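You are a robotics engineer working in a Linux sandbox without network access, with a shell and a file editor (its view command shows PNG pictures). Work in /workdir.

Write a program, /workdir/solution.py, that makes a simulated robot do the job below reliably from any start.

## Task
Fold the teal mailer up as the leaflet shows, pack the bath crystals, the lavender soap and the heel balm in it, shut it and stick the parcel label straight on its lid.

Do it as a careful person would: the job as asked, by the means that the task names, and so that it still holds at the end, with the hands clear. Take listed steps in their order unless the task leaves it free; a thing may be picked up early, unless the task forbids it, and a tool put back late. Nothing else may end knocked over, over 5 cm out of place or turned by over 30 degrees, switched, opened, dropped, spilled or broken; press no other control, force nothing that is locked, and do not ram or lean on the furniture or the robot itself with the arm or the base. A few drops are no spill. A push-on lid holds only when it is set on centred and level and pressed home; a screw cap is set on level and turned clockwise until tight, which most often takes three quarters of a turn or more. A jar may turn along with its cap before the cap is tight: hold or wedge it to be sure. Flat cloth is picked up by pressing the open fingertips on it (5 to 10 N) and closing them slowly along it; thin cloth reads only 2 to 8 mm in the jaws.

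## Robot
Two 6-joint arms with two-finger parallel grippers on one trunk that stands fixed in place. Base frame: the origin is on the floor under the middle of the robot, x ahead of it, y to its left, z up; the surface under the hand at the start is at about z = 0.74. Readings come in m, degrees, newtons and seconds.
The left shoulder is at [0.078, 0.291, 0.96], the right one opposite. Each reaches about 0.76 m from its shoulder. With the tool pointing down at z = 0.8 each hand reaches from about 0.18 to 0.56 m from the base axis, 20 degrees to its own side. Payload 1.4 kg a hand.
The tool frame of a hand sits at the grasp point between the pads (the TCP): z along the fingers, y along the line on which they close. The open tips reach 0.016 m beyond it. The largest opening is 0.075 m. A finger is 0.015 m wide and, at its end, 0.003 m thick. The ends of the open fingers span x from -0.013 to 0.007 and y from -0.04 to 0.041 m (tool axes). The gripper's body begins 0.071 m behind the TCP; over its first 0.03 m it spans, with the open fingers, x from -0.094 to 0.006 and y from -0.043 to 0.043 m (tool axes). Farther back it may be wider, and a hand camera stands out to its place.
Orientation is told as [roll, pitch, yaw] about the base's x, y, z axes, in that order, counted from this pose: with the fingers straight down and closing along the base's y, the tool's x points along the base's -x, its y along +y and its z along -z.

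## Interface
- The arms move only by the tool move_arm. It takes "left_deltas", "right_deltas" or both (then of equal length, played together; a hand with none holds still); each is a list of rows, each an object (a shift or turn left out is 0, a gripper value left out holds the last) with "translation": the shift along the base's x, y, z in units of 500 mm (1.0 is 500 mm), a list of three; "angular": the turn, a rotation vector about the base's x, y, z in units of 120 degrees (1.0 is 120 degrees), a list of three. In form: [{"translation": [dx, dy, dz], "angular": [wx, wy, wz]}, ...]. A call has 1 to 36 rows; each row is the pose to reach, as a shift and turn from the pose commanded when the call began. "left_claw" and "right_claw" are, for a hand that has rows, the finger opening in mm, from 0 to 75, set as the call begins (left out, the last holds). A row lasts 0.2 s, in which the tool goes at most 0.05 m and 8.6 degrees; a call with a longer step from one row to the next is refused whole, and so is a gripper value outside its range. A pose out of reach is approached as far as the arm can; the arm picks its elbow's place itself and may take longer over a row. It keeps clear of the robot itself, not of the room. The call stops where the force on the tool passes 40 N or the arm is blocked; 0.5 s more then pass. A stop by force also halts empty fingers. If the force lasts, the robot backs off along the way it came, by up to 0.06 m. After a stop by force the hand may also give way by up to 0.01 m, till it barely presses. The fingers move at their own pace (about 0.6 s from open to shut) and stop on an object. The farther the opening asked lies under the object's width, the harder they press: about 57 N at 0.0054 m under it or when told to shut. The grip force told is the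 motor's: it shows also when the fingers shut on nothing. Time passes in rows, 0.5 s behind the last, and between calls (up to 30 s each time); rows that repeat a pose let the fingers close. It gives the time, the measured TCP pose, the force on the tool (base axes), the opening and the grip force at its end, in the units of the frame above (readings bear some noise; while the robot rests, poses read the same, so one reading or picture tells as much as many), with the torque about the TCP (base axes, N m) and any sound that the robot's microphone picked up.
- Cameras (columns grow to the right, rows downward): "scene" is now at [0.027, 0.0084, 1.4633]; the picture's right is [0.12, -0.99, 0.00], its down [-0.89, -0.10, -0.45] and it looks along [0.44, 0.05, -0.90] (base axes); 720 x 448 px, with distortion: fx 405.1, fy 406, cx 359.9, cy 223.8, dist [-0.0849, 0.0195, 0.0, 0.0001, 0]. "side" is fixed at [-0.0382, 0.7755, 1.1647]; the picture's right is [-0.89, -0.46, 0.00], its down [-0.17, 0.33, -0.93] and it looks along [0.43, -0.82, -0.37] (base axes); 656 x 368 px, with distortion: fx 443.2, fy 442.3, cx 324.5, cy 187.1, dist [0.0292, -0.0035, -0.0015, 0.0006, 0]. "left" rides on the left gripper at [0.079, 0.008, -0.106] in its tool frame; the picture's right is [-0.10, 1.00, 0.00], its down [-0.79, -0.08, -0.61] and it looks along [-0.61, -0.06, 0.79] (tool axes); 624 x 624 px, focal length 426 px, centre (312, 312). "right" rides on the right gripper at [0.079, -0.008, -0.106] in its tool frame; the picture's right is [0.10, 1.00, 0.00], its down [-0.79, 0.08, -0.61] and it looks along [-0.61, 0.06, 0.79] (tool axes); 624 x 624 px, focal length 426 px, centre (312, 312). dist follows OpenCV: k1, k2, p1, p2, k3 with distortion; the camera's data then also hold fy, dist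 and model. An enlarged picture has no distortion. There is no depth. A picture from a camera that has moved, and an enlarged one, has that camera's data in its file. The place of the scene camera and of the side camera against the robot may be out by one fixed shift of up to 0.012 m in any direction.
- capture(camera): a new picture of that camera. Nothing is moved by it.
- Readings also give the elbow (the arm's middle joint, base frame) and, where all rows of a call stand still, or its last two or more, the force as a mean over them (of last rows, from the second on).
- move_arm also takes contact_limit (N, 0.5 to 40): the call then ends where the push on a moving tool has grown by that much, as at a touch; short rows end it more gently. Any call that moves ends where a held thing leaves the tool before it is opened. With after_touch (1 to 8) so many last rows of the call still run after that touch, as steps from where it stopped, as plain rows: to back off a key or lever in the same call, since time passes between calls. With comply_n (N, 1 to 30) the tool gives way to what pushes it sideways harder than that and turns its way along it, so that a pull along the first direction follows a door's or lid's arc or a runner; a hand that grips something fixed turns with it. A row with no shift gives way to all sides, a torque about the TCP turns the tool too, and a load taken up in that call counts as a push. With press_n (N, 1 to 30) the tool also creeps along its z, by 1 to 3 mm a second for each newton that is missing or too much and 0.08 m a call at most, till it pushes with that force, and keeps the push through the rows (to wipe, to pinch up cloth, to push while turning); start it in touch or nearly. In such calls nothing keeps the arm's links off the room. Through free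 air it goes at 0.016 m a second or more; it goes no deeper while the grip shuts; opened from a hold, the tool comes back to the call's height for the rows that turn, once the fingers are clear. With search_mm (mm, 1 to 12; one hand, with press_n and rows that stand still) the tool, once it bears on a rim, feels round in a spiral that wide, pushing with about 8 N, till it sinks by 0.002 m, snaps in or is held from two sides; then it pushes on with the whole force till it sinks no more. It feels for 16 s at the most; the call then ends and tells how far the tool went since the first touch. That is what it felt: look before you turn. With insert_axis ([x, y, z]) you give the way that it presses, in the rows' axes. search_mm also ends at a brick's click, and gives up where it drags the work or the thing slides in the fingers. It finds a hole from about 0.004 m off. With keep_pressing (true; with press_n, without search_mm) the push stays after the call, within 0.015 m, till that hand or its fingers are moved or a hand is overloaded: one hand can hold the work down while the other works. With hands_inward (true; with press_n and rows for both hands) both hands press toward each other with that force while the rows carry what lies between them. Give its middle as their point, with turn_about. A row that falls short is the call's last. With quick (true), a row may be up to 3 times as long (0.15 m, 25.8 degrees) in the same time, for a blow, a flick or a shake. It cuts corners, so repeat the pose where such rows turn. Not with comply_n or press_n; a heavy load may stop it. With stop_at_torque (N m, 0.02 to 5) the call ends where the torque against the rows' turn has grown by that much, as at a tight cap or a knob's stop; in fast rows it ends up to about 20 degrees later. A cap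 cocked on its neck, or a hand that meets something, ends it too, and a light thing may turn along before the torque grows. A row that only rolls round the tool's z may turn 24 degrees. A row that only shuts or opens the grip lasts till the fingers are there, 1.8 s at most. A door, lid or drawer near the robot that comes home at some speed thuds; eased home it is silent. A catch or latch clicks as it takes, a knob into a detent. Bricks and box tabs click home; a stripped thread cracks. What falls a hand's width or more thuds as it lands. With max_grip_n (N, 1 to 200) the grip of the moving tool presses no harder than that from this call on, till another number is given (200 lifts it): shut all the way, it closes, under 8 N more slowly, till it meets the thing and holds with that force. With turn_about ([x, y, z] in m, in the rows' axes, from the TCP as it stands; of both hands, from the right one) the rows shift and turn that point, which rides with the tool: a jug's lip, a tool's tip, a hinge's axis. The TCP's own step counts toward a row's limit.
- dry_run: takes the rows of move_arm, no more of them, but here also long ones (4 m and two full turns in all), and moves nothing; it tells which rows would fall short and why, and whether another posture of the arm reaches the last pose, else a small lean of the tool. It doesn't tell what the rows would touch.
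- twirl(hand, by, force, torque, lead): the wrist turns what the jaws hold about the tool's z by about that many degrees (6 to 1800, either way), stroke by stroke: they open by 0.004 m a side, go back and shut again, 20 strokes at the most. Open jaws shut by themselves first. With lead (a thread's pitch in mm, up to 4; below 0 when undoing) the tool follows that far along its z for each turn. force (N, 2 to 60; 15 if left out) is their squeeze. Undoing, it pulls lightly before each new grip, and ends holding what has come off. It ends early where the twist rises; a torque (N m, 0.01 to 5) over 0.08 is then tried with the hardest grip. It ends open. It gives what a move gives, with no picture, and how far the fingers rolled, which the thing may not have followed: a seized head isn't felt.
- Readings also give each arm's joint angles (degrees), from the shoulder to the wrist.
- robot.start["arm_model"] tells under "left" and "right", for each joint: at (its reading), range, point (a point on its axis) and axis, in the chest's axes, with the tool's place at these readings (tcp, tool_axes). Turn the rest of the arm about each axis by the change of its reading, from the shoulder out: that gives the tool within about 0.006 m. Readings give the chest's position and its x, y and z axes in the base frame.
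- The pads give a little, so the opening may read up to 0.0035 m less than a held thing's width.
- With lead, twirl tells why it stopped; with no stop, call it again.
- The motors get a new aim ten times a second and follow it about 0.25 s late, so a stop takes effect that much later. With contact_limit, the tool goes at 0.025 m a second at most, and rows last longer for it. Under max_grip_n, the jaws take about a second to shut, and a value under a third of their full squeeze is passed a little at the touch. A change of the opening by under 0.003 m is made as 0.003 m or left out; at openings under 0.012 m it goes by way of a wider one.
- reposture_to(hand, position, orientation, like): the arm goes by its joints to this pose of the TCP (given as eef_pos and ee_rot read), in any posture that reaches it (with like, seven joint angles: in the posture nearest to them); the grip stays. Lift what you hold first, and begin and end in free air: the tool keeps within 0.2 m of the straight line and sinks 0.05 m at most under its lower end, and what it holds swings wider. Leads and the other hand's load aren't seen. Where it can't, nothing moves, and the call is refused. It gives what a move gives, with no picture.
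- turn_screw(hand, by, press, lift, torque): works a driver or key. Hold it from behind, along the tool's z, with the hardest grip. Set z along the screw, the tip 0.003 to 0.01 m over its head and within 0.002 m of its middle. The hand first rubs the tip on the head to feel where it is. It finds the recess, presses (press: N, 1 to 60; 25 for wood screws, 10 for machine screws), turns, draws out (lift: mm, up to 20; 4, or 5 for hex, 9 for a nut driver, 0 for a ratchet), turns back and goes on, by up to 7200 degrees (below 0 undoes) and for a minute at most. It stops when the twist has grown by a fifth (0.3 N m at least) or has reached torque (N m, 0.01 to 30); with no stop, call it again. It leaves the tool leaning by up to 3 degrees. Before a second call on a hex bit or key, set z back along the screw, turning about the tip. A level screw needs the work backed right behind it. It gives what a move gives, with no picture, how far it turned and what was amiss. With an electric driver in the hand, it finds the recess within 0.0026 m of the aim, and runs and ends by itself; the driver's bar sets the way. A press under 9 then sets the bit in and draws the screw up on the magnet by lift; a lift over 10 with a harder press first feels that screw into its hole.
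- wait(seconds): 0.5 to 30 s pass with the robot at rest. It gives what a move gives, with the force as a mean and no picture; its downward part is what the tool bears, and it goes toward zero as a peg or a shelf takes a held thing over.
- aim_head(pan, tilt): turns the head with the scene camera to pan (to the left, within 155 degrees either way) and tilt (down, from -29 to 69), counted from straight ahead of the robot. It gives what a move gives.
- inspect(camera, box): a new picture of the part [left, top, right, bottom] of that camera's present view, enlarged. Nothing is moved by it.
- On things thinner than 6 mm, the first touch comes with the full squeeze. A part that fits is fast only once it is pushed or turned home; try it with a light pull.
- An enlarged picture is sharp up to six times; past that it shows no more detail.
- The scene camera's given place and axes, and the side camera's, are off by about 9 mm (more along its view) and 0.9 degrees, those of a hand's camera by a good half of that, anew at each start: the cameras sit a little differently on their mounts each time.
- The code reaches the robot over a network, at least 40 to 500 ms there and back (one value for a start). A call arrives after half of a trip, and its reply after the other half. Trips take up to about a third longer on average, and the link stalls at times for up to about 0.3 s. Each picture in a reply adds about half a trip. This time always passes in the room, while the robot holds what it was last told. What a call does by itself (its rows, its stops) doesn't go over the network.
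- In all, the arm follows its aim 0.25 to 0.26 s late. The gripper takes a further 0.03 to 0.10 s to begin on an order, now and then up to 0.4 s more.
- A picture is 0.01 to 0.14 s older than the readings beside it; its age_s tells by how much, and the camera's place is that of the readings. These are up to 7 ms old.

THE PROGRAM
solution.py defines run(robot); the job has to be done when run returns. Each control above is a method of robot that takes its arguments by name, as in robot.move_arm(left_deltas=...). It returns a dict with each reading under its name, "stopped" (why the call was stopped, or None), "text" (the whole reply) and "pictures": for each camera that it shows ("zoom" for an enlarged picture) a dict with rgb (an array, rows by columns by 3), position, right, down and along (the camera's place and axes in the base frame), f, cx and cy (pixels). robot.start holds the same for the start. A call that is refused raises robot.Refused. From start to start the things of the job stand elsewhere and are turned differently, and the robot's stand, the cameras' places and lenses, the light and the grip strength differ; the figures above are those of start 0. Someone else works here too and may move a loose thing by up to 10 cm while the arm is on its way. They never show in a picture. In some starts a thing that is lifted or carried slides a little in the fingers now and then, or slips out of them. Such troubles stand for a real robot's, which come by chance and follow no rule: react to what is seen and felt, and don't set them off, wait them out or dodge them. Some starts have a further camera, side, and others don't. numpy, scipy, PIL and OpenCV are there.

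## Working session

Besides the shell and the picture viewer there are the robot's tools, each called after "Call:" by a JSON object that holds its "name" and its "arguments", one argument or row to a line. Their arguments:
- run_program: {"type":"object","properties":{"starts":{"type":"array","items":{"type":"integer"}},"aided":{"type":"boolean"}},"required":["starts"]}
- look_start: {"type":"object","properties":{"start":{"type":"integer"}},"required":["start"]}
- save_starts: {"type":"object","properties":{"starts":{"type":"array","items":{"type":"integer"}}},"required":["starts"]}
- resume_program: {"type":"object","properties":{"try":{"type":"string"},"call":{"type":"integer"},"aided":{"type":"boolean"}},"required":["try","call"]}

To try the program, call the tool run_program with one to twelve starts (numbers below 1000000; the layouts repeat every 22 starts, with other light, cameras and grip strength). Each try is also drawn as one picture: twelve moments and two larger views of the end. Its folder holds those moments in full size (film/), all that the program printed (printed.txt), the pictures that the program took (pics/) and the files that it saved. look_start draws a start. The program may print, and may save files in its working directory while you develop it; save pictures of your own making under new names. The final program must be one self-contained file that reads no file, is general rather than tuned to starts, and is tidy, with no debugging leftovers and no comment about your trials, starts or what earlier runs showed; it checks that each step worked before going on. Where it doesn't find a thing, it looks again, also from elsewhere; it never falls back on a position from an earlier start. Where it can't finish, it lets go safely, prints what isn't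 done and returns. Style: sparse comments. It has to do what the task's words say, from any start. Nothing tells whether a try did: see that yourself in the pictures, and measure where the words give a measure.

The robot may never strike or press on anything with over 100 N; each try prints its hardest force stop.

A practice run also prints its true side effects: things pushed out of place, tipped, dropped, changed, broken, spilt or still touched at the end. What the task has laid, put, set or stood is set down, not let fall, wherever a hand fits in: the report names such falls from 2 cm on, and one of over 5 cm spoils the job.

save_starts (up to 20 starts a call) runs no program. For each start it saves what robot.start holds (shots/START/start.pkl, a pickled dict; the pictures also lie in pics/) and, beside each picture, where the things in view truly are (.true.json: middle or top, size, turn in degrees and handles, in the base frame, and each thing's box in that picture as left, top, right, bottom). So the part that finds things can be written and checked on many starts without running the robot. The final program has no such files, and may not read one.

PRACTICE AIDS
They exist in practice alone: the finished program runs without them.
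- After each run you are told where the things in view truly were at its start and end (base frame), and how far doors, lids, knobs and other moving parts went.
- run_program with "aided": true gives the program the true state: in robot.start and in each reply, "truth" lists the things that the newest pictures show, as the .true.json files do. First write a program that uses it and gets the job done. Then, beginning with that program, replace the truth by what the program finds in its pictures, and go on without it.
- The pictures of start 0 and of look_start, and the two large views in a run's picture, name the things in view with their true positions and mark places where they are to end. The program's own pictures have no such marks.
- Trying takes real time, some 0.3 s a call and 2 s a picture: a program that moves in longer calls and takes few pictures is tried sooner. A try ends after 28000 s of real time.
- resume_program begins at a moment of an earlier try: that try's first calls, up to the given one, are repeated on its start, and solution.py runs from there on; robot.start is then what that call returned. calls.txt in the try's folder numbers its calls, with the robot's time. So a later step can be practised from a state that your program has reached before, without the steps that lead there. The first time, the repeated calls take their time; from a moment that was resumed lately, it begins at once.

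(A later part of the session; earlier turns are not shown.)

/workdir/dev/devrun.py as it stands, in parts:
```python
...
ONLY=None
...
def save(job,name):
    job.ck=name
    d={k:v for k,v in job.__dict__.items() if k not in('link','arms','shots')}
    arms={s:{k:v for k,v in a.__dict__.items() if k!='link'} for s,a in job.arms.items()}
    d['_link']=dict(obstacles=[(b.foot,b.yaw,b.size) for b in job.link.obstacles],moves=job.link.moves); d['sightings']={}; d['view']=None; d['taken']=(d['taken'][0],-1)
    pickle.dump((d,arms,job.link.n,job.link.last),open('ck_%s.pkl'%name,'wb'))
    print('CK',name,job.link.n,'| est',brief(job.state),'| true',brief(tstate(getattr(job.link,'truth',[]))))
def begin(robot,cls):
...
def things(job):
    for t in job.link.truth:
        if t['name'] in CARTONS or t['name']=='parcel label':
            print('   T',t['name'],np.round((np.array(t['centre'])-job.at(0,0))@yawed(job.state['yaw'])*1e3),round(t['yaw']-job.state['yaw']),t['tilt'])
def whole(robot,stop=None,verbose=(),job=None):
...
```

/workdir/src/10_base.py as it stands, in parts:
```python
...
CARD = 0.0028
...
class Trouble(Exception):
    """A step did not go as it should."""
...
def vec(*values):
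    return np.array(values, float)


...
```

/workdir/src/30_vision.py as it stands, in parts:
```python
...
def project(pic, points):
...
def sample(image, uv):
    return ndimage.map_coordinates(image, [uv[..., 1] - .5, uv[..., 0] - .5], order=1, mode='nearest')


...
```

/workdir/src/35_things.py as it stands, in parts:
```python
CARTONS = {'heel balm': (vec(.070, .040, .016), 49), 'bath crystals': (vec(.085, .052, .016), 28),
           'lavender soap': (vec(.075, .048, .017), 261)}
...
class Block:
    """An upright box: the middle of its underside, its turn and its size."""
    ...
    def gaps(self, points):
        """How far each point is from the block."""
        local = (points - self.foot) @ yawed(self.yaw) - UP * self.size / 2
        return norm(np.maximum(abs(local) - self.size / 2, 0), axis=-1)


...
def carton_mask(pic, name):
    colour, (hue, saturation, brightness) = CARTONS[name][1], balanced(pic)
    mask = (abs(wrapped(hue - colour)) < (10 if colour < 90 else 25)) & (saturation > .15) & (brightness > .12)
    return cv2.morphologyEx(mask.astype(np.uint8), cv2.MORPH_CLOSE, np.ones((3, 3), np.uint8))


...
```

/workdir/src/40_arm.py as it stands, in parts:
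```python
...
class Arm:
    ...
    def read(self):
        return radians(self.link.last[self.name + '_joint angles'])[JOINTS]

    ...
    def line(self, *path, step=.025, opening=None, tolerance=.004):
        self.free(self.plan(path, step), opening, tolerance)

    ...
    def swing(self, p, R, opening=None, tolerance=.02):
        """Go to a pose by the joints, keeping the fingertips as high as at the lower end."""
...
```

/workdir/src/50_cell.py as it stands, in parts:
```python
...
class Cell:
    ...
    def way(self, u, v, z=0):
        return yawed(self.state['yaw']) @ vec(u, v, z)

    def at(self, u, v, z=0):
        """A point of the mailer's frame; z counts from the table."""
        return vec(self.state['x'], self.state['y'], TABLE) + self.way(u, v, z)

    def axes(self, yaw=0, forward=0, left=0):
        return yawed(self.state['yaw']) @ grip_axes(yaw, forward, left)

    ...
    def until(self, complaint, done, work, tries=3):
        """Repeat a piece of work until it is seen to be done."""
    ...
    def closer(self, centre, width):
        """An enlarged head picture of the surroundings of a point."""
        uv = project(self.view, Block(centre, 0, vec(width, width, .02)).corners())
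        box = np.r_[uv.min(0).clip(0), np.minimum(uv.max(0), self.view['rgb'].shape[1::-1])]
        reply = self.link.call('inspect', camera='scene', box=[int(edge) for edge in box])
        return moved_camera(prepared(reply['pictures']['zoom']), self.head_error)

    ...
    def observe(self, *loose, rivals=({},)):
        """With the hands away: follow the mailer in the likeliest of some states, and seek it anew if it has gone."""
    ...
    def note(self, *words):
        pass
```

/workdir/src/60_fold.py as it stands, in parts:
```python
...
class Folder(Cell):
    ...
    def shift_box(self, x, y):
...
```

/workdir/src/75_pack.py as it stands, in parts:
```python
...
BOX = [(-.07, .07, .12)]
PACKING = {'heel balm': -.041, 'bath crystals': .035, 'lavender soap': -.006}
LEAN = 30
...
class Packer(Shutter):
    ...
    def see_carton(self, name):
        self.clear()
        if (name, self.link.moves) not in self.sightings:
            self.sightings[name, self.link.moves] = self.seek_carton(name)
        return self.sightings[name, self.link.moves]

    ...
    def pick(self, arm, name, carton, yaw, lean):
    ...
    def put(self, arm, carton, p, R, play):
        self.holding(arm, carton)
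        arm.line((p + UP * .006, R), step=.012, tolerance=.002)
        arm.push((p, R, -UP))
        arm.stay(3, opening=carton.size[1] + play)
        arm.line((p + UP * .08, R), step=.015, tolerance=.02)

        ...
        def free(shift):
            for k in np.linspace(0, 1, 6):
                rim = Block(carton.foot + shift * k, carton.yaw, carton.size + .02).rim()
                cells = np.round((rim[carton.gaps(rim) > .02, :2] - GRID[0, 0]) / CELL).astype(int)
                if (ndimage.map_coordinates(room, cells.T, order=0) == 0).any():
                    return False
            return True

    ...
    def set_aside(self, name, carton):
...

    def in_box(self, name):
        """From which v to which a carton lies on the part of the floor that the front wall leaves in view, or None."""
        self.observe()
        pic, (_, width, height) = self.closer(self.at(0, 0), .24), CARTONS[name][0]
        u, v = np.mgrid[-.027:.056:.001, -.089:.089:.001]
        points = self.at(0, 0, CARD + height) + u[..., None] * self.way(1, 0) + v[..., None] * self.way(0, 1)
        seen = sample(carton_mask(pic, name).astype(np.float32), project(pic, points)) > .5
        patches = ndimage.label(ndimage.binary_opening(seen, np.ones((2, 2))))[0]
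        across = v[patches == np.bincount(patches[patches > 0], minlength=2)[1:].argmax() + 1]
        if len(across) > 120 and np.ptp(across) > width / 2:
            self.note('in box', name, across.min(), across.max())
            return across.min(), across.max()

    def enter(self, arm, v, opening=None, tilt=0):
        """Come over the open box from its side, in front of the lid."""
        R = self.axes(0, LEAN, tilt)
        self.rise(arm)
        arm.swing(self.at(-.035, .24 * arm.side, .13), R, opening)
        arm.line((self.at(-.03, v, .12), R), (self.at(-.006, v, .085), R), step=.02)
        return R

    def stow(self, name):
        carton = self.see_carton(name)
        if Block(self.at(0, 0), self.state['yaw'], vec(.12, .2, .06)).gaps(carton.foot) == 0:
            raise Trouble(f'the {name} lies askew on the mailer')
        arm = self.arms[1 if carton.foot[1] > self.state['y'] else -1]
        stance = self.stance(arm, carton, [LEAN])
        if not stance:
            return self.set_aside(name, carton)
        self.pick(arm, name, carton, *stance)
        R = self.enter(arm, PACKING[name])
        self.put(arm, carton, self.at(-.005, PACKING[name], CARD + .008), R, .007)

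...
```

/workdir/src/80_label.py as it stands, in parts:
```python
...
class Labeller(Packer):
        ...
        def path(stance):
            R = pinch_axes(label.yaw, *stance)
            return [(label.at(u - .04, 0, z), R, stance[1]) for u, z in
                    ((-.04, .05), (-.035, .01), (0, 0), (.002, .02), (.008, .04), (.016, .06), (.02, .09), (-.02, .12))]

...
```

```bash
cd /workdir; cat src/80_label.py src/90_run.py dev/devrun.py build.sh; cat src/20_blank.py src/35_things.py
```

```text
LABEL_V = -.017


def pinch_axes(yaw, pitch, skew=0):
    """The jaws close on a sheet that runs away at this yaw and pitch; the camera is on the right."""
    sheet = yawed(yaw) @ turn(vec(0, radians(pitch), 0)) @ yawed(skew)
    return tool_axes(sheet[:, 0], -sheet[:, 1])


class Labeller(Packer):
    """Peels the label off the feeder and sticks it on the shut lid."""

    def peel(self, label):
        """Take the label by its overhang and lift it off; tells how the hand is turned against it."""
        arm = self.arms[-1]

        def path(stance):
            R = pinch_axes(label.yaw, *stance)
            return [(label.at(u - .04, 0, z), R, stance[1]) for u, z in
                    ((-.04, .05), (-.035, .01), (0, 0), (.002, .02), (.008, .04), (.016, .06), (.02, .09), (-.02, .12))]

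        obstacles, self.link.obstacles = self.link.obstacles, []
        stops = arm.choose(path, [(pitch, skew) for skew in (0, -10, 10, -20, 20, -28) for pitch in (28, 34, 22)])
        poses, self.link.obstacles = [stop[:2] for stop in stops], obstacles
        self.hover(arm, *poses[0], .026)
        arm.line(poses[1], tolerance=.002)
        arm.line(poses[2], step=.008, tolerance=.0015)
        arm.stay(8, opening=0, max_grip_n=15)
        arm.push(*poses[3:], step=.005)
        return stops[0][2]

    def lay(self, skew):
        """Lay the hanging label down from its far end, pin it with the other hand and draw the fingers out."""
        right, left = self.arms[-1], self.arms[1]
        R, upright = pinch_axes(self.state['yaw'], 24, skew), self.axes(-90, 0, -25)

        def at(u, z):
            return self.at(u, LABEL_V, LID_TOP + z)

        right.swing(at(-.024, .12), R)
        right.line((at(-.024, .075), R), tolerance=.002)
        right.push((at(-.024, .046), R), *[(at(.052 - .089 * cos(a), .089 * sin(a)), R) for a in radians([26, 20, 12, 6, 2.5])], step=.004)
        self.hover(left, at(.018, .012), upright, .05)
        left.push((at(.018, 0), upright, -UP * 10))
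        left.stay(3)
        left.push((at(.018, .01), upright), (at(.005, .01), upright), (at(.005, 0), upright, -UP * 14))
        left.stay(2)
        p = at(-.037, .004) + R[:, 1] * np.sign(R[2, 1]) * .008
        right.push((p, R), opening=.016, step=.003)
        right.stay(3)
        right.push((p + self.way(-.016, 0), R), (p + self.way(-.035, 0, .003), R), step=.003)
        right.line((p + self.way(-.035, 0, .05), R), (p + self.way(-.02, -.15, .08), R), tolerance=.03)
        self.clear()

    def rub(self):
        """Press the label down all over."""
        arm, R = self.arms[1], self.axes(-90, 0, -20)
        for count, (u, v) in enumerate((u, v) for u in (0, -.018, .018) for v in (0, -.026, .026)):
            p = self.at(u, LABEL_V + v, LID_TOP)
            if not count:
                self.hover(arm, p + UP * .01, R, .045)
            arm.push((p + UP * .008, R), (p, R), (p, R, -UP * 9), (p, R, -UP * 9), (p, R), (p + UP * .008, R))

    def label_on_lid(self):
        """Where the label lies on the lid (u, v, yaw), or None."""
        self.observe()
        label = fit_label(self.closer(self.at(0, 0, LID_TOP), .24), Block(self.at(0, LABEL_V, LID_TOP), self.state['yaw'], LABEL))
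        if label:
            u, v, _ = (label.foot - self.at(0, 0)) @ yawed(self.state['yaw'])
            self.note('label', u, v, label.yaw - self.state['yaw'])
            return u, v, label.yaw - self.state['yaw']

    def stick(self, place):
        def work():
            self.shift_box(*place)
            self.lay(self.peel(self.see_label()))
            self.observe()
            self.rub()

        self.until('the label is not on the lid', self.label_on_lid, work, 2)


def run(robot):
    job = Labeller(robot)
    todo = ['fold the mailer', 'pack the cartons', 'shut the lid', 'stick the label on']
    try:
        job.calibrate()
        ears, walls, box = job.plan_places()
        job.make_room()
        for step in (lambda: job.fold(ears, walls), lambda: job.pack(box), lambda: job.close(box), lambda: job.stick(box)):
            step()
            todo.pop(0)
        job.clear()
    except (Trouble, robot.Refused) as trouble:
        print(f'Stopped: {trouble}. Not done: {", ".join(todo)}.')
        job.give_up()

import os, pickle, sys, time, json, traceback
np.set_printoptions(precision=4, suppress=True, linewidth=200)
SHORT={'front wall':'front','back wall':'back','outer wall':'outer','wall top':'top','inner wall':'inner','lid wing':'wing'}
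def tname(n):
    n=n[12:]; tag=''
    if n.startswith('left '): n,tag=n[5:],'L'
    if n.startswith('right '): n,tag=n[6:],'R'
    return SHORT.get(n,'tuck' if 'tuck' in n or 'flap' in n else n)+tag
def tstate(truth):
    s={}
    for t in truth:
        if t['name']=='teal mailer': s.update(x=t['centre'][0],y=t['centre'][1],yaw=wrapped(t['yaw']+90),tilt=t['tilt'],z=t['centre'][2]-.741)
        if 'now' in t: s[tname(t['name'])]=t['now']
    for t in truth:
        for w,k in(('front',1),('back',-1)):
            if t['name'].endswith(w+' ear') and 'axis' in t:
                a=np.array(t['axis']); a=a*np.sign(a[2]) if abs(a[2])>.3 else None
                if a is not None and w not in s: s[w]=90+k*np.degrees(np.arcsin(a[0]))
    for t in truth:
        if t['name'].endswith('lid wing') and 'lid' not in s and 'yaw' in s:
            a=np.array(t['axis'])@yawed(s['yaw'])*(1 if 'left' in t['name'] else -1); s['lid']=-np.degrees(np.arctan2(a[0],a[2]))+90-s.get('back',90)
    return s
ONLY=None
def brief(s):
    s={k:v for k,v in s.items() if not(k[:-1] in('front ear','back ear','outer','top','inner') or k in('front','back')) or abs(v-90)>3.5 or ONLY}
    o='(%.0f,%.0f,%.1f'%(s['x']*1e3,s['y']*1e3,s['yaw']) if 'x' in s else '('
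    if s.get('tilt'): o+=' tilt%d'%s['tilt']
    return o+') '+' '.join('%s=%.0f'%(k.replace('front ear','fe').replace('back ear','be'),v) for k,v in sorted(s.items()) if k not in("x","y","z","yaw","tilt") and abs(v)>1.5 and (ONLY is None or k in ONLY))
_call=Link.call
def _logged(self,name,**args):
    r=_call(self,name,**args); self.n=getattr(self,'n',0)+1
    if 'truth' in r: self.truth=r['truth']
    job=self.job
    if name=='move_arm' and job.verbose:
        for a in job.arms.values():
            if a.name+'_deltas' in args:
                F=yawed(job.state['yaw']) if job.state else np.eye(3); o=job.at(0,0) if job.state else 0
                L=lambda p:'%.0f,%.0f,%.0f'%tuple(F.T@(p-o)*1e3)
                extra=[l for l in r['text'].split('\n') if not l.startswith(('left_','right_','time_s','chest','head','left joints','right joints','stopped','stops so'))]
                print(self.n,a.name[0],L(a.pose(a.goal)[0]),'at',L(a.pose()[0]),'F%.0f,%.0f,%.0f'%tuple(F.T@a.force()),'w%.1f'%(a.width()*1e3),(r['stopped'] or '')[:120],*([np.round(degrees(a.aim-a.read()+np.r_[a.force(),r[a.name+'_torque']-np.cross(a.pose()[1][:,2]*TIP,a.force())]@a.chain(a.read())[2]/STIFFNESS),1)] if job.verbose==2 else []),brief(tstate(getattr(self,'truth',[]))),*extra)
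    return r
Link.call=_logged
def _note(self,*w):
    if w[0] in QUIET: return
    T=tstate(getattr(self.link,'truth',[])); extra=''
    if w[0] in('observe','track'):
        if T and 'x' in T:
            S=w[1]; e=(S['x']-T['x'],S['y']-T['y'],wrapped(S['yaw']-T['yaw']))
            if np.hypot(*e[:2])<.004 and abs(e[2])<2 and (w[3]>1.06 if len(w)>3 else w[2]>.5): return
            w=(w[0],brief({k:S[k] for k in('x','y','yaw')}),*w[2:],'TRUE',T)
        else:
            if (w[3]>1.06 if len(w)>3 else w[2]>.5): return
    if w[0]=='angle': extra='true %s @(%.0f,%.0f,%.0f)'%(T.get(w[1]),self.state['x']*1e3,self.state['y']*1e3,self.state['yaw'])
    if w[0]=='TROUBLE': extra=brief(T)
    print(getattr(self.link,'n',0),' '.join(('%.3f'%x if isinstance(x,float) else brief(x) if isinstance(x,dict) else str(x)) for x in w),extra)
QUIET=['survey','adjust']
Cell.note=_note
def save(job,name):
    job.ck=name
    d={k:v for k,v in job.__dict__.items() if k not in('link','arms','shots')}
    arms={s:{k:v for k,v in a.__dict__.items() if k!='link'} for s,a in job.arms.items()}
    d['_link']=dict(obstacles=[(b.foot,b.yaw,b.size) for b in job.link.obstacles],moves=job.link.moves); d['sightings']={}; d['view']=None; d['taken']=(d['taken'][0],-1)
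    pickle.dump((d,arms,job.link.n,job.link.last),open('ck_%s.pkl'%name,'wb'))
    print('CK',name,job.link.n,'| est',brief(job.state),'| true',brief(tstate(getattr(job.link,'truth',[]))))
def begin(robot,cls):
    if 'arm_model' in robot.start and robot.start['time_s']<.5:
        job=cls(robot); job.link.n=0
    else:
        d,arms,n,last=pickle.load(open('/workdir/runs/'+RESUME,'rb'))
        job=cls.__new__(cls); job.__dict__.update(d); job.link=Link(robot); job.link.n=n; job.arms={}; job.link.__dict__.update(d.get('_link',{})); job.link.obstacles=[Block(*b) for b in job.link.obstacles]
        if 'left_joint angles' not in robot.start: job.link.last=last
        for s,v in arms.items():
            a=job.arms[s]=Arm.__new__(Arm); a.lever=np.zeros(3); a.__dict__.update(v); a.link=job.link; job.link.arms.append(a)
    job.link.job=job; job.verbose=False; job.link.truth=robot.start.get('truth',[])
    return job
def zoom(job,cam='side',P=(0,0,.03),half=110):
    n=int(os.getcwd().split('start')[1].split('_')[0])
    pic=pickle.load(open('/workdir/shots/%d/start.pkl'%(n%22),'rb'))['pictures'][cam] if cam!='scene' else job.scene_pose
    u=project(pic,job.at(*P)); H,W=pic['rgb'].shape[:2]
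    job.link.call('inspect',camera=cam,box=[max(0,int(u[0]-half)),max(0,int(u[1]-half*.6)),min(W,int(u[0]+half)),min(H,int(u[1]+half*.6))])

def things(job):
    for t in job.link.truth:
        if t['name'] in CARTONS or t['name']=='parcel label':
            print('   T',t['name'],np.round((np.array(t['centre'])-job.at(0,0))@yawed(job.state['yaw'])*1e3),round(t['yaw']-job.state['yaw']),t['tilt'])
def whole(robot,stop=None,verbose=(),job=None):
    job=job or begin(robot,Labeller); t0=time.time()
    def prep(): job.places=job.plan_places(); job.make_room()
    steps=[('cal',job.calibrate),('room',prep),('fold',lambda:job.fold(*job.places[:2])),('pack',lambda:job.pack(job.places[2])),
           ('close',lambda:job.close(job.places[2])),('stick',lambda:job.stick(job.places[2]))]
    names=[s[0] for s in steps]; done=getattr(job,'stage',-1)
    try:
        for i,(name,f) in enumerate(steps):
            if i<=done: continue
            job.verbose=name in verbose
            f(); job.stage=i; save(job,name)
            if name in('pack','stick'): things(job)
            if name==stop: break
        print('DONE',job.link.n,'t=%.0f'%job.link.last['time_s'],'real %.0f'%(time.time()-t0))
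    except (Trouble,robot.Refused) as e:
        print('FAILED',job.link.n,repr(e),brief(tstate(job.link.truth))); print(''.join(traceback.format_tb(e.__traceback__)[-4:])[-900:]); things(job)
#!/bin/bash
# build.sh            -> final program ; build.sh exp.py -> dev program
cd /workdir
if [ -n "$1" ]; then cat src/[1-8]*.py dev/devrun.py "$1" > solution.py; else cat src/[1-9]*.py > solution.py; fi
python -m py_compile solution.py
def mirrored(half):
    return half + [(u, -v) for u, v in half[::-1]]


def blank_panels():
    """Parent, point on the crease, crease axis and outline of each panel; u runs forward, v left."""
    ear = [(61, 95), (62, 145), (65, 149), (104, 149), (118, 123), (120, 95)]
    wing = [(124, 87.3), (127, 100), (133, 111), (143, 122), (157, 132), (171, 140.3), (210, 140.3), (228, 87.3)]
    panels = {
        'base': (None, (0, 0), (0, 0), mirrored([(-59, 98), (59, 98)])),
        'front': ('base', (-59, 0), (0, 1), mirrored([(-111, 0), (-114, 8), (-122, 11), (-122, 95), (-59, 95)])),
        'back': ('base', (59, 0), (0, -1), mirrored([(59, 95), (122, 95)])),
        'lid': ('back', (122, 0), (0, -1), mirrored([(122, 87.3), (235.5, 87.3)])),
        'tuck': ('lid', (235.5, 0), (0, -1), mirrored([(235.5, 82), (272, 82), (281, 79.5), (288.5, 72), (291.5, 62)])),
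    }
    paired = {
        'front ear': ('front', 95, [(-u, v) for u, v in ear]),
        'back ear': ('back', 95, ear),
        'outer': ('base', 98, [(-60.3, 98), (-60.3, 161.3), (60.3, 161.3), (60.3, 98)]),
        'top': ('outer', 161.3, [(-56, 161.3), (-56, 168), (56, 168), (56, 161.3)]),
        'inner': ('top', 168, [(-56, 168), (-53, 228.5), (53, 228.5), (56, 168)]),
        'wing': ('lid', 87.3, wing),
    }
    for side, tag in SIDES.items():
        for name, (parent, crease, shape) in paired.items():
            parent = parent if parent in panels else parent + tag
            panels[name + tag] = (parent, (0, side * crease), (side, 0), [(u, side * v) for u, v in shape])
    for name, (parent, at, axis, shape) in panels.items():
        shape = np.array(shape) / 1000
        if cv2.contourArea(shape.astype(np.float32), True) < 0:
            shape = shape[::-1]
        panels[name] = (parent, vec(*at, 0) / 1000, vec(*axis, 0), shape)
    return panels


def rim_samples(shape, gap=0.004):
    points, normals = [], []
    for a, b in zip(shape, np.roll(shape, -1, 0)):
        count = int(norm(b - a) / gap)
        for k in range(count):
            points.append([*(a + (b - a) * (k + .5) / count), 0])
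            normals.append(unit([(b - a)[1], (a - b)[0], 0]))
    return np.array(points), np.array(normals)


def in_polygon(shape, points):
    a, b = shape[:, None], np.roll(shape, -1, 0)[:, None]
    spans = (a[..., 1] > points[:, 1]) != (b[..., 1] > points[:, 1])
    at = a[..., 0] + (points[:, 1] - a[..., 1]) * (b[..., 0] - a[..., 0]) / (b[..., 1] - a[..., 1] + 1e-12)
    return (spans & (points[:, 0] < at)).sum(0) % 2 == 1


def cut_samples(points, normals):
    cut = ~np.any([in_polygon(shape, points + normals * .0003) for *_, shape in PANELS.values()], 0)
    return points[cut], normals[cut]


PANELS = blank_panels()
RIMS = {name: rim_samples(panel[3]) for name, panel in PANELS.items()}
CUTS = {name: cut_samples(*rim) for name, rim in RIMS.items()}


def placed(state):
    """Turn and shift of each panel, for a state of x, y, yaw and crease angles."""
    frames = {'base': (yawed(state['yaw']), vec(state['x'], state['y'], TABLE + state.get('z', 0) + CARD / 2))}
    for name, (parent, at, axis, _) in PANELS.items():
        if parent:
            R, t = frames[parent]
            fold = turn(axis * radians(state.get(name, 0)))
            frames[name] = (R @ fold, t + R @ (at - fold @ at))
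    return frames


def ray_hits(frames, eye, points, skip=None):
    """Least fraction of the way from the eye to each point at which a panel is met."""
    best = np.full(len(points), np.inf)
    for name, (R, t) in frames.items():
        if name != skip:
            e, d = (eye - t) @ R, (points - eye) @ R
            k = (np.sign(e[2]) * CARD / 2 - e[2]) / (d[:, 2] + 1e-12)
            hit = (k > 0) & in_polygon(PANELS[name][3], e[:2] + k[:, None] * d[:, :2])
            best = np.where(hit, np.minimum(best, k), best)
    return best


CARTONS = {'heel balm': (vec(.070, .040, .016), 49), 'bath crystals': (vec(.085, .052, .016), 28),
           'lavender soap': (vec(.075, .048, .017), 261)}
LABEL = vec(.100, .076, 0)
FEEDER = vec(.118, .120, .075)
CORNERS = vec(*[(u, v, z) for u in (-.5, .5) for v in (-.5, .5) for z in (0, 1)])


class Block:
    """An upright box: the middle of its underside, its turn and its size."""

    def __init__(self, foot, yaw, size):
        self.foot, self.yaw, self.size = np.array(foot, float), yaw, size

    def at(self, *point):
        return self.foot + yawed(self.yaw) @ vec(*point)

    def corners(self):
        return self.foot + CORNERS * self.size @ yawed(self.yaw).T

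    def rim(self):
        return self.foot + rim_samples(CORNERS[[0, 4, 6, 2], :2] * self.size[:2], .01)[0] @ yawed(self.yaw).T

    def gaps(self, points):
        """How far each point is from the block."""
        local = (points - self.foot) @ yawed(self.yaw) - UP * self.size / 2
        return norm(np.maximum(abs(local) - self.size / 2, 0), axis=-1)


def balanced(pic):
    """Hue, saturation and brightness, with the pale surroundings as neutral and of brightness 1."""
    rgb = cv2.GaussianBlur(pic['rgb'].astype(np.float32), (0, 0), .6)
    top = rgb.max(2)
    pale = (top - rgb.min(2) < .3 * top) & (top > .55 * np.percentile(top, 90))
    return cv2.cvtColor(rgb / (np.median(rgb[pale], 0) if pale.any() else np.float32(200)), cv2.COLOR_RGB2HSV).transpose(2, 0, 1)


def on_level(pic, uv, height):
    """Where the rays of these pixels meet a level plane."""
    want = (uv - (pic['cx'], pic['cy'])) / pic['f']
    ray, (eye, axes) = want, camera_pose(pic)
    for _ in range(6):
        rays = np.c_[ray, np.ones(len(ray))] @ axes.T
        ray = ray + (uv - project(pic, eye + rays)) / pic['f']
    return eye + rays * ((height - eye[2]) / np.minimum(rays[:, 2], -1e-3))[:, None]


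def carton_mask(pic, name):
    colour, (hue, saturation, brightness) = CARTONS[name][1], balanced(pic)
    mask = (abs(wrapped(hue - colour)) < (10 if colour < 90 else 25)) & (saturation > .15) & (brightness > .12)
    return cv2.morphologyEx(mask.astype(np.uint8), cv2.MORPH_CLOSE, np.ones((3, 3), np.uint8))


def find_carton(pic, name, slack=.002):
    """The carton on the table whose outline best fits a patch of its colour, or None."""
    size, mask = CARTONS[name][0], carton_mask(pic, name)
    angles = radians(np.arange(0, 360, 10))
    normals, best = np.array([cos(angles), sin(angles)]), (slack, None)
    for contour in cv2.findContours(mask, cv2.RETR_EXTERNAL, cv2.CHAIN_APPROX_NONE)[0]:
        hull = cv2.convexHull(contour)[:, 0]
        top = on_level(pic, hull + .5, TABLE + size[2] / 2)
        centre, (a, b), yaw = cv2.minAreaRect(top[:, :2].astype(np.float32))
        inside = cv2.fillConvexPoly(np.zeros_like(mask), hull, 1) > 0
        if not .6 < a * b / (size[0] * size[1]) < 2.4 or not .15 < mask[inside].mean() < .85:
            continue
        reach, scale = ((hull + .5) @ normals).max(0), norm(top[0] - pic['position']) / pic['f']

        def misses(x):
            seen = (project(pic, Block((x[0], x[1], TABLE), x[2], size).corners()) @ normals).max(0)
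            return np.r_[(seen - reach) * scale + x[3], x[3]]

        for start in (yaw, yaw + 90):
            fit = optimize.least_squares(misses, [*centre, start, 0], x_scale=[.01, .01, 10, .01])
            if np.sqrt(np.mean(fit.fun ** 2)) < best[0]:
                best = (np.sqrt(np.mean(fit.fun ** 2)), Block((*fit.x[:2], TABLE), fit.x[2], size))
    return best[1]


def spot_label(pic):
    """Rough place of a white sheet that has the dark feeder round its far end, or None."""
    height, half, best = TABLE + FEEDER[2], 25, (.62, None)
    brightness = plan_view(pic, balanced(pic)[2], height)
    light, dark = (brightness > .5).astype(np.float32), ((brightness < .42) & (brightness > 0)).astype(np.float32)
    grid = np.mgrid[-half:half + 1, -half:half + 1].transpose(1, 2, 0) * CELL
    for yaw in range(-75, 76, 5):
        u, v = (grid @ yawed(yaw)[:2, :2]).transpose(2, 0, 1)
        beyond = np.maximum(abs(u) - LABEL[0] / 2, abs(v) - LABEL[1] / 2)
        sheet, rim = beyond < -.002, (beyond > .003) & (beyond < .018) & (u > -.012)
        score = cv2.filter2D(light, -1, sheet / sheet.sum()) * cv2.filter2D(dark, -1, rim / rim.sum())
        if score.max() > best[0]:
            best = (score.max(), Block((*GRID.reshape(-1, 2)[score.argmax()], height), yaw, LABEL))
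    return best[1]


def fit_label(pic, label):
    """Lay the label's outline on the falls from white to a darker ground; None if too few are found."""
    grey = cv2.GaussianBlur(pic['rgb'][..., 0].astype(np.float32), (0, 0), .8)
    rim, normals = rim_samples(CORNERS[[0, 4, 6, 2], :2] * LABEL[:2], .003)
    for reach in (.008, .005, .003, .003):
        steps = np.arange(-reach - .002, reach + .002, .0002)
        line = sample(grey, project(pic, label.foot + (rim[:, None] + steps[:, None] * normals[:, None]) @ yawed(label.yaw).T))
        outside = np.maximum.accumulate(line[:, ::-1], 1)[:, ::-1]
        fall = outside[:, :-16] - outside[:, 16:]
        ok, out = fall.max(1) > .3 * np.percentile(line, 90), steps[8:-8][fall.argmax(1)]
        if ok.mean() < .45:
            return None
        J = np.c_[normals[:, :2], np.cross(rim, normals)[:, 2], np.ones(len(rim))][ok]
        x = optimize.least_squares(lambda x: np.r_[J @ x - out[ok], x[3]], np.zeros(4), loss='cauchy', f_scale=reach / 5).x
        label = Block(label.at(x[0], x[1], 0), label.yaw + degrees(x[2]), LABEL)
    return label if (abs(J @ x - out[ok]) < .0015).sum() > .4 * len(rim) else None


def bare_table(pic):
    """How far each cell of GRID is from anything but the bare table, and the x of the table's near edge."""
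    _, saturation, brightness = balanced(pic)
    bare = plan_view(pic, ((saturation < .2) & (brightness > .45)).astype(np.float32)) > .5
    rows, covered = GRID[:, 0, 0], bare | (plan_view(pic, pic['mask']) > .5)
    edge = rows[(covered[:, abs(GRID[0, :, 1]) < .35].mean(1) < .45) & (rows < .4)].max(initial=rows[0]) + CELL / 2
    return ndimage.distance_transform_edt(ndimage.median_filter(bare, 3) & (GRID[..., 0] > edge)) * CELL, edge
```

```bash
cd /workdir; cat > dev/e.py <<'EOF'
RESUME='085_start0/ck_fold.pkl'
def run(robot):
    job=begin(robot,Labeller)
    def wrap(cls,name,only,ck=None):
        f=getattr(cls,name)
        def g(self,*a,**k):
            global ONLY
            if ck: save(self,ck)
            self.verbose=True; ONLY=only
            try: return f(self,*a,**k)
            finally: self.verbose=False; ONLY=None; things(self)
        setattr(cls,name,g)
    wrap(Packer,'nudge',[],'nudge'); wrap(Shutter,'shut',['lid','tuck'],'tilt')
    whole(robot,job=job)
EOF
./build.sh dev/e.py
```

```text
(no output)
```

Call:
{"name": "resume_program", "arguments": {
  "try": "085_start0",
  "call": 466,
  "aided": true
}}

```text
start 0: the program ran to its end; ended at 1279 s after 147 calls; force stops 0; side effects: none; picture: runs/089_start0/film.png
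truly, at the start (base frame, m): teal mailer middle [0.345, 0.034, 0.741], turned -94.0 degrees; bath crystals middle [0.48, 0.276, 0.748], turned -140.0 degrees; teal mailer inside top [0.349, 0.034, 0.743], turned -94.0 degrees; lavender soap middle [0.407, 0.4, 0.748], turned 60.0 degrees; heel balm middle [0.299, -0.25, 0.748], turned -10.0 degrees; parcel label middle [0.506, -0.308, 0.815], turned -117.0 degrees; teal mailer right front ear middle [0.249, -0.081, 0.741], turned to -0.0 degrees (shut 90.0, open 0.0); teal mailer right outer wall middle [0.338, -0.096, 0.741], turned to -0.0 degrees (shut 90.0, open 0.0); teal mailer right wall top middle [0.335, -0.13, 0.741], turned to 0.0 degrees (shut 90.0, open 0.0); teal mailer front wall middle [0.255, 0.04, 0.741], turned to 0.0 degrees (shut 90.0, open 0.0); teal mailer left front ear middle [0.264, 0.161, 0.741], turned to -0.0 degrees (shut 90.0, open 0.0); teal mailer left outer wall middle [0.353, 0.164, 0.741], turned to -0.0 degrees (shut 90.0, open 0.0); teal mailer right inner wall middle [0.333, -0.165, 0.741], turned to 0.0 degrees (shut 90.0, open 0.0); teal mailer left wall top middle [0.356, 0.199, 0.741], turned to 0.0 degrees (shut 90.0, open 0.0); teal mailer left inner wall middle [0.358, 0.233, 0.741], turned to 0.0 degrees (shut 90.0, open 0.0); teal mailer right back ear middle [0.427, -0.092, 0.741], turned to 0.0 degrees (shut 90.0, open 0.0)
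truly, at the end (base frame, m): teal mailer middle [0.417, -0.008, 0.741], turned -93.0 degrees; bath crystals middle [0.421, 0.047, 0.751], turned 176.0 degrees; teal mailer inside top [0.421, -0.009, 0.743], turned -93.0 degrees; lavender soap middle [0.412, -0.005, 0.751], turned -7.0 degrees; heel balm middle [0.414, -0.073, 0.751], turned -1.0 degrees; parcel label middle [0.506, -0.308, 0.815], turned -117.0 degrees; label feeder middle [0.536, -0.324, 0.777], turned -117.0 degrees; teal mailer right lid wing middle [0.473, -0.122, 0.863], turned to 0.5 degrees (shut 90.0, open 0.0); teal mailer right wall top middle [0.411, -0.103, 0.805], turned to 89.8 degrees (shut 90.0, open 0.0); teal mailer right front ear middle [0.379, -0.101, 0.772], turned to 89.5 degrees (shut 90.0, open 0.0); teal mailer left lid wing middle [0.486, 0.098, 0.863], turned to 0.4 degrees (shut 90.0, open 0.0); teal mailer left wall top middle [0.423, 0.087, 0.805], turned to 87.2 degrees (shut 90.0, open 0.0); teal mailer right outer wall middle [0.411, -0.107, 0.773], turned to 89.6 degrees (shut 90.0, open 0.0); teal mailer left front ear middle [0.39, 0.088, 0.772], turned to 89.5 degrees (shut 90.0, open 0.0); teal mailer right inner wall middle [0.412, -0.1, 0.774], turned to 89.6 degrees (shut 90.0, open 0.0); teal mailer left outer wall middle [0.423, 0.09, 0.773], turned to 89.6 degrees (shut 90.0, open 0.0)
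truly, parts that move: teal mailer right front ear turns from 90 (shut) to 0 (open) degrees: -0 at the start, -0 to 90.8 on the way, 89.5 at the end; teal mailer right outer wall turns from 90 (shut) to 0 (open) degrees: -0 at the start, -0 to 90.4 on the way, 89.6 at the end; teal mailer right wall top turns from 90 (shut) to 0 (open) degrees: 0 at the start, 0 to 99 on the way, 89.8 at the end; teal mailer front wall turns from 90 (shut) to 0 (open) degrees: 0 at the start, 0 to 89.4 on the way, 89.4 at the end; teal mailer left front ear turns from 90 (shut) to 0 (open) degrees: -0 at the start, -0 to 94.9 on the way, 89.5 at the end; teal mailer left outer wall turns from 90 (shut) to 0 (open) degrees: -0 at the start, -0 to 91 on the way, 89.6 at the end; teal mailer right inner wall turns from 90 (shut) to 0 (open) degrees: 0 at the start, 0 to 110.1 on the way, 89.6 at the end; teal mailer left wall top turns from 90 (shut) to 0 (open) degrees: 0 at the start, 0 to 89.9 on the way, 87.2 at the end
2,-2,-2.0) 
586 l 10,-42,91 at 11,-43,89 F0,0,-1 w49.7  (402,-2,-2.0) 
   T bath crystals [12. 51. 11.] 177 0
   T lavender soap [ 4. -2. 11.] -5 0
   T heel balm [  8. -68.  11.] 1 0
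   T parcel label [ 112. -310.   75.] -117 0
591 in box heel balm -0.085 -0.042 
CK nudge 591 | est (402,-1,-1.2)  | true (402,-2,-2.0) lid=-2
592 l -35,240,130 at -36,242,132 F2,-0,1 w50.6  (402,-2,-2.0) 
593 l -6,-45,85 at -7,-45,84 F-1,1,0 w50.6  (402,-2,-2.0) 
594 l 10,-60,41 at 10,-60,41 F-2,1,1 w50.6  (403,-2,-2.0) 
595 l 10,-54,2 at 15,-65,17 F-1,-0,3 w50.6  (409,-5,-3.0) 
596 l 10,-42,91 at 10,-46,91 F1,-1,-1 w50.6  (409,-5,-3.0) 
   T bath crystals [10. 51. 11.] 178 0
   T lavender soap [ 3. -1. 11.] -5 0
   T heel balm [  7. -68.  11.] 1 0
   T parcel label [ 110. -305.   75.] -116 0
601 in box heel balm -0.085 -0.043 
CK nudge 601 | est (410,-4,-2.5)  | true (409,-5,-3.0) lid=-2
602 l -35,240,130 at -34,243,133 F1,-0,1 w49.7  (409,-5,-3.0) 
603 l -6,-45,85 at -8,-43,84 F-2,1,1 w49.7  (409,-5,-3.0) 
604 l 10,-60,41 at 9,-59,43 F-2,1,1 w49.7  (410,-5,-3.0) 
605 l 10,-60,41 at 12,-61,43 F-1,0,1 w49.7  (411,-5,-3.0) 
606 l 10,-60,41 at 12,-60,42 F0,2,2 w49.7  (412,-5,-3.0) 
607 l 10,-54,2 at 16,-67,16 F-0,-1,4 w49.5  (417,-9,-3.0) 
608 l 10,-42,91 at 10,-43,89 F1,-1,-1 w49.7  (417,-8,-3.0) 
   T bath crystals [ 9. 51. 11.] 178 0
   T lavender soap [ 2. -1. 11.] -5 0
   T heel balm [  7. -69.  11.] 1 0
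   T parcel label [ 109. -300.   75.] -115 0
613 in box heel balm -0.085 -0.043 
FAILED 613 Trouble('a carton lies in the way of the lid') (417,-8,-3.0) lid=-2
  File "solution.py", line 1809, in whole
    f(); job.stage=i; save(job,name)
    ~^^
  File "solution.py", line 1802, in <lambda>
    steps=[('cal',job.calibrate),('room',prep),('fold',lambda:job.fold(*job.places[:2])),('pack',lambda:job.pack(job.places[2])),
                                                                                                        ~~~~~~~~^^^^^^^^^^^^^^^
  File "solution.py", line 1630, in pack
    self.until('a carton lies in the way of the lid', lambda: np.abs(self.in_box(name) or 1).max() < .0805, lambda: self.nudge(side))
    ~~~~~~~~~~^^^^^^^^^^^^^^^^^^^^^^^^^^^^^^^^^^^^^^^^^^^^^^^^^^^^^^^^^^^^^^^^^^^^^^^^^^^^^^^^^^^^^^^^^^^^^^^^^^^^^^^^^^^^^^^^^^^^^^^
  File "solution.py", line 815, in until
    raise Trouble(complaint)

   T bath crystals [-0. 54. 11.] 179 0
   T lavender soap [-6.  2. 11.] -4 0
   T heel balm [ -0. -66.  11.] 2 0
   T parcel label [ 104. -296.   75.] -114 0
```

```bash
cd /workdir; head -40 runs/089_start0/printed.txt | cut -c1-200; ls runs/089_start0/pics | tail -12; ls runs/089_start0/film
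```

```text
489 pick heel balm [ 0.4108 -0.4038  0.74  ] 163.616 [-0.0014 -0.0008  0.    ] 163.097 
508 in box heel balm -0.062 -0.022 
513 pick bath crystals [0.5185 0.4087 0.74  ] 13.049 [ 0.0026 -0.0368  0.    ] 13.559 
513 TROUBLE the bath crystals is not where it was (393,0,0.0) 
523 pick bath crystals [0.5282 0.3111 0.74  ] 13.243 [-0.0008  0.0018  0.    ] 13.534 
539 in box bath crystals 0.009 0.061 
540 in box heel balm -0.062 -0.021 
541 in box bath crystals 0.009 0.061 
556 in box heel balm -0.085 -0.042 
557 in box bath crystals 0.026 0.078 
562 pick lavender soap [0.4033 0.3998 0.74  ] 60.168 [-0.0023  0.0041  0.    ] 60.212 
579 in box lavender soap -0.027 0.021 
580 in box heel balm -0.085 -0.042 
CK nudge 580 | est (394,3,-0.0)  | true (394,2,0.0) 
581 l -35,240,130 at -36,239,131 F0,0,1 w49.7  (394,2,0.0) 
582 l -6,-45,85 at -6,-44,85 F-1,1,0 w49.7  (394,2,0.0) 
583 l 10,-60,41 at 8,-58,42 F-2,1,2 w49.7  (394,2,0.0) 
584 l 10,-60,41 at 9,-59,40 F-2,1,1 w49.7  (395,2,-1.0) 
585 l 10,-54,2 at 17,-67,17 F-2,-2,3 w49.5  (402,-2,-2.0) 
586 l 10,-42,91 at 11,-43,89 F0,0,-1 w49.7  (402,-2,-2.0) 
   T bath crystals [12. 51. 11.] 177 0
   T lavender soap [ 4. -2. 11.] -5 0
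   T heel balm [  8. -68.  11.] 1 0
   T parcel label [ 112. -310.   75.] -117 0
591 in box heel balm -0.085 -0.042 
CK nudge 591 | est (402,-1,-1.2)  | true (402,-2,-2.0) lid=-2
592 l -35,240,130 at -36,242,132 F2,-0,1 w50.6  (402,-2,-2.0) 
593 l -6,-45,85 at -7,-45,84 F-1,1,0 w50.6  (402,-2,-2.0) 
594 l 10,-60,41 at 10,-60,41 F-2,1,1 w50.6  (403,-2,-2.0) 
595 l 10,-54,2 at 15,-65,17 F-1,-0,3 w50.6  (409,-5,-3.0) 
596 l 10,-42,91 at 10,-46,91 F1,-1,-1 w50.6  (409,-5,-3.0) 
   T bath crystals [10. 51. 11.] 178 0
   T lavender soap [ 3. -1. 11.] -5 0
   T heel balm [  7. -68.  11.] 1 0
   T parcel label [ 110. -305.   75.] -116 0
601 in box heel balm -0.085 -0.043 
CK nudge 601 | est (410,-4,-2.5)  | true (409,-5,-3.0) lid=-2
602 l -35,240,130 at -34,243,133 F1,-0,1 w49.7  (409,-5,-3.0) 
603 l -6,-45,85 at -8,-43,84 F-2,1,1 w49.7  (409,-5,-3.0) 
604 l 10,-60,41 at 9,-59,43 F-2,1,1 w49.7  (410,-5,-3.0) 
648_scene.json
648_scene.png
649_zoom.json
649_zoom.png
658_scene.json
658_scene.png
659_zoom.json
659_zoom.png
670_scene.json
670_scene.png
671_zoom.json
671_zoom.png
00_872s.png
01_918s.png
02_1020s.png
03_1039s.png
04_1039s.png
05_1098s.png
06_1111s.png
07_1173s.png
08_1210s.png
09_1234s.png
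10_1278s.png
11_1279s.png
```

```bash
cd /workdir; cp src/75_pack.py dev/75_pack_floor_version.txt; python - <<'EOF'
import re
p='src/75_pack.py'; s=open(p).read()
s=s.replace("PACKING = {'heel balm': -.041, 'bath crystals': .035, 'lavender soap': -.006}",
"# Where each carton goes (v, z): the smallest lies on the largest, so that the lid's wings find the floor free.\nPACKING = {'bath crystals': (.032, CARD), 'lavender soap': (-.034, CARD), 'heel balm': (.03, CARD + .016)}")
a=s.index("    def in_box(self, name):")
s=s[:a]+'''    def in_box(self, name):
        """Whether a carton is seen in its place, behind the front wall and clear of the side walls."""
        self.observe()
        pic, (_, width, height) = self.closer(self.at(0, 0), .24), CARTONS[name][0]
        u, v = np.mgrid[-.027:.056:.001, -.089:.089:.001]
        points = self.at(0, 0, PACKING[name][1] + height) + u[..., None] * self.way(1, 0) + v[..., None] * self.way(0, 1)
        seen = sample(carton_mask(pic, name).astype(np.float32), project(pic, points)) > .5
        patches = ndimage.label(ndimage.binary_opening(seen, np.ones((2, 2))))[0]
        across = v[patches == np.bincount(patches[patches > 0], minlength=2)[1:].argmax() + 1]
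        self.note('in box', name, len(across), across.min(initial=1), across.max(initial=-1))
        return len(across) > 120 and np.ptp(across) > width / 2

    def stow(self, name):
        carton, (v, z) = self.see_carton(name), PACKING[name]
        if Block(self.at(0, 0), self.state['yaw'], vec(.12, .2, .06)).gaps(carton.foot) == 0:
            raise Trouble(f'the {name} lies askew on the mailer')
        arm = self.arms[1 if carton.foot[1] > self.state['y'] else -1]
        stance, R = self.stance(arm, carton, [LEAN]), self.axes(0, LEAN)
        if not stance:
            return self.set_aside(name, carton)
        self.pick(arm, name, carton, *stance)
        arm.swing(self.at(-.035, .24 * arm.side, .13), R)
        arm.line((self.at(-.03, v, .12), R), (self.at(-.006, v, .085), R), step=.02)
        self.put(arm, carton, self.at(-.005, v, z + .008), R, .009)

    def pack(self, place):
        self.zones = self.zones[:1]
        for name in PACKING:
            self.shift_box(*place)
            self.until(f'the {name} is not in the mailer', lambda: self.in_box(name), lambda: self.stow(name), 6)
            self.loose.remove(name)
'''
open(p,'w').write(s)
EOF
cat > dev/e.py <<'EOF'
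RESUME='085_start0/ck_fold.pkl'
def run(robot):
    job=begin(robot,Labeller); job.loose=list(PACKING)
    wrap(Shutter,'shut',['lid','tuck'],'tilt')
    whole(robot,job=job)
EOF
cat >> dev/devrun.py <<'EOF'

def wrap(cls,name,only,ck=None,verbose=True):
    f=getattr(cls,name)
    def g(self,*a,**k):
        global ONLY
        if ck: save(self,ck+('%d'%self.link.n if os.path.exists('ck_%s.pkl'%ck) else ''))
        self.verbose=verbose; ONLY=only
        try: return f(self,*a,**k)
        finally: self.verbose=False; ONLY=None
    setattr(cls,name,g)
EOF
./build.sh dev/e.py
```

```text
(no output)
```

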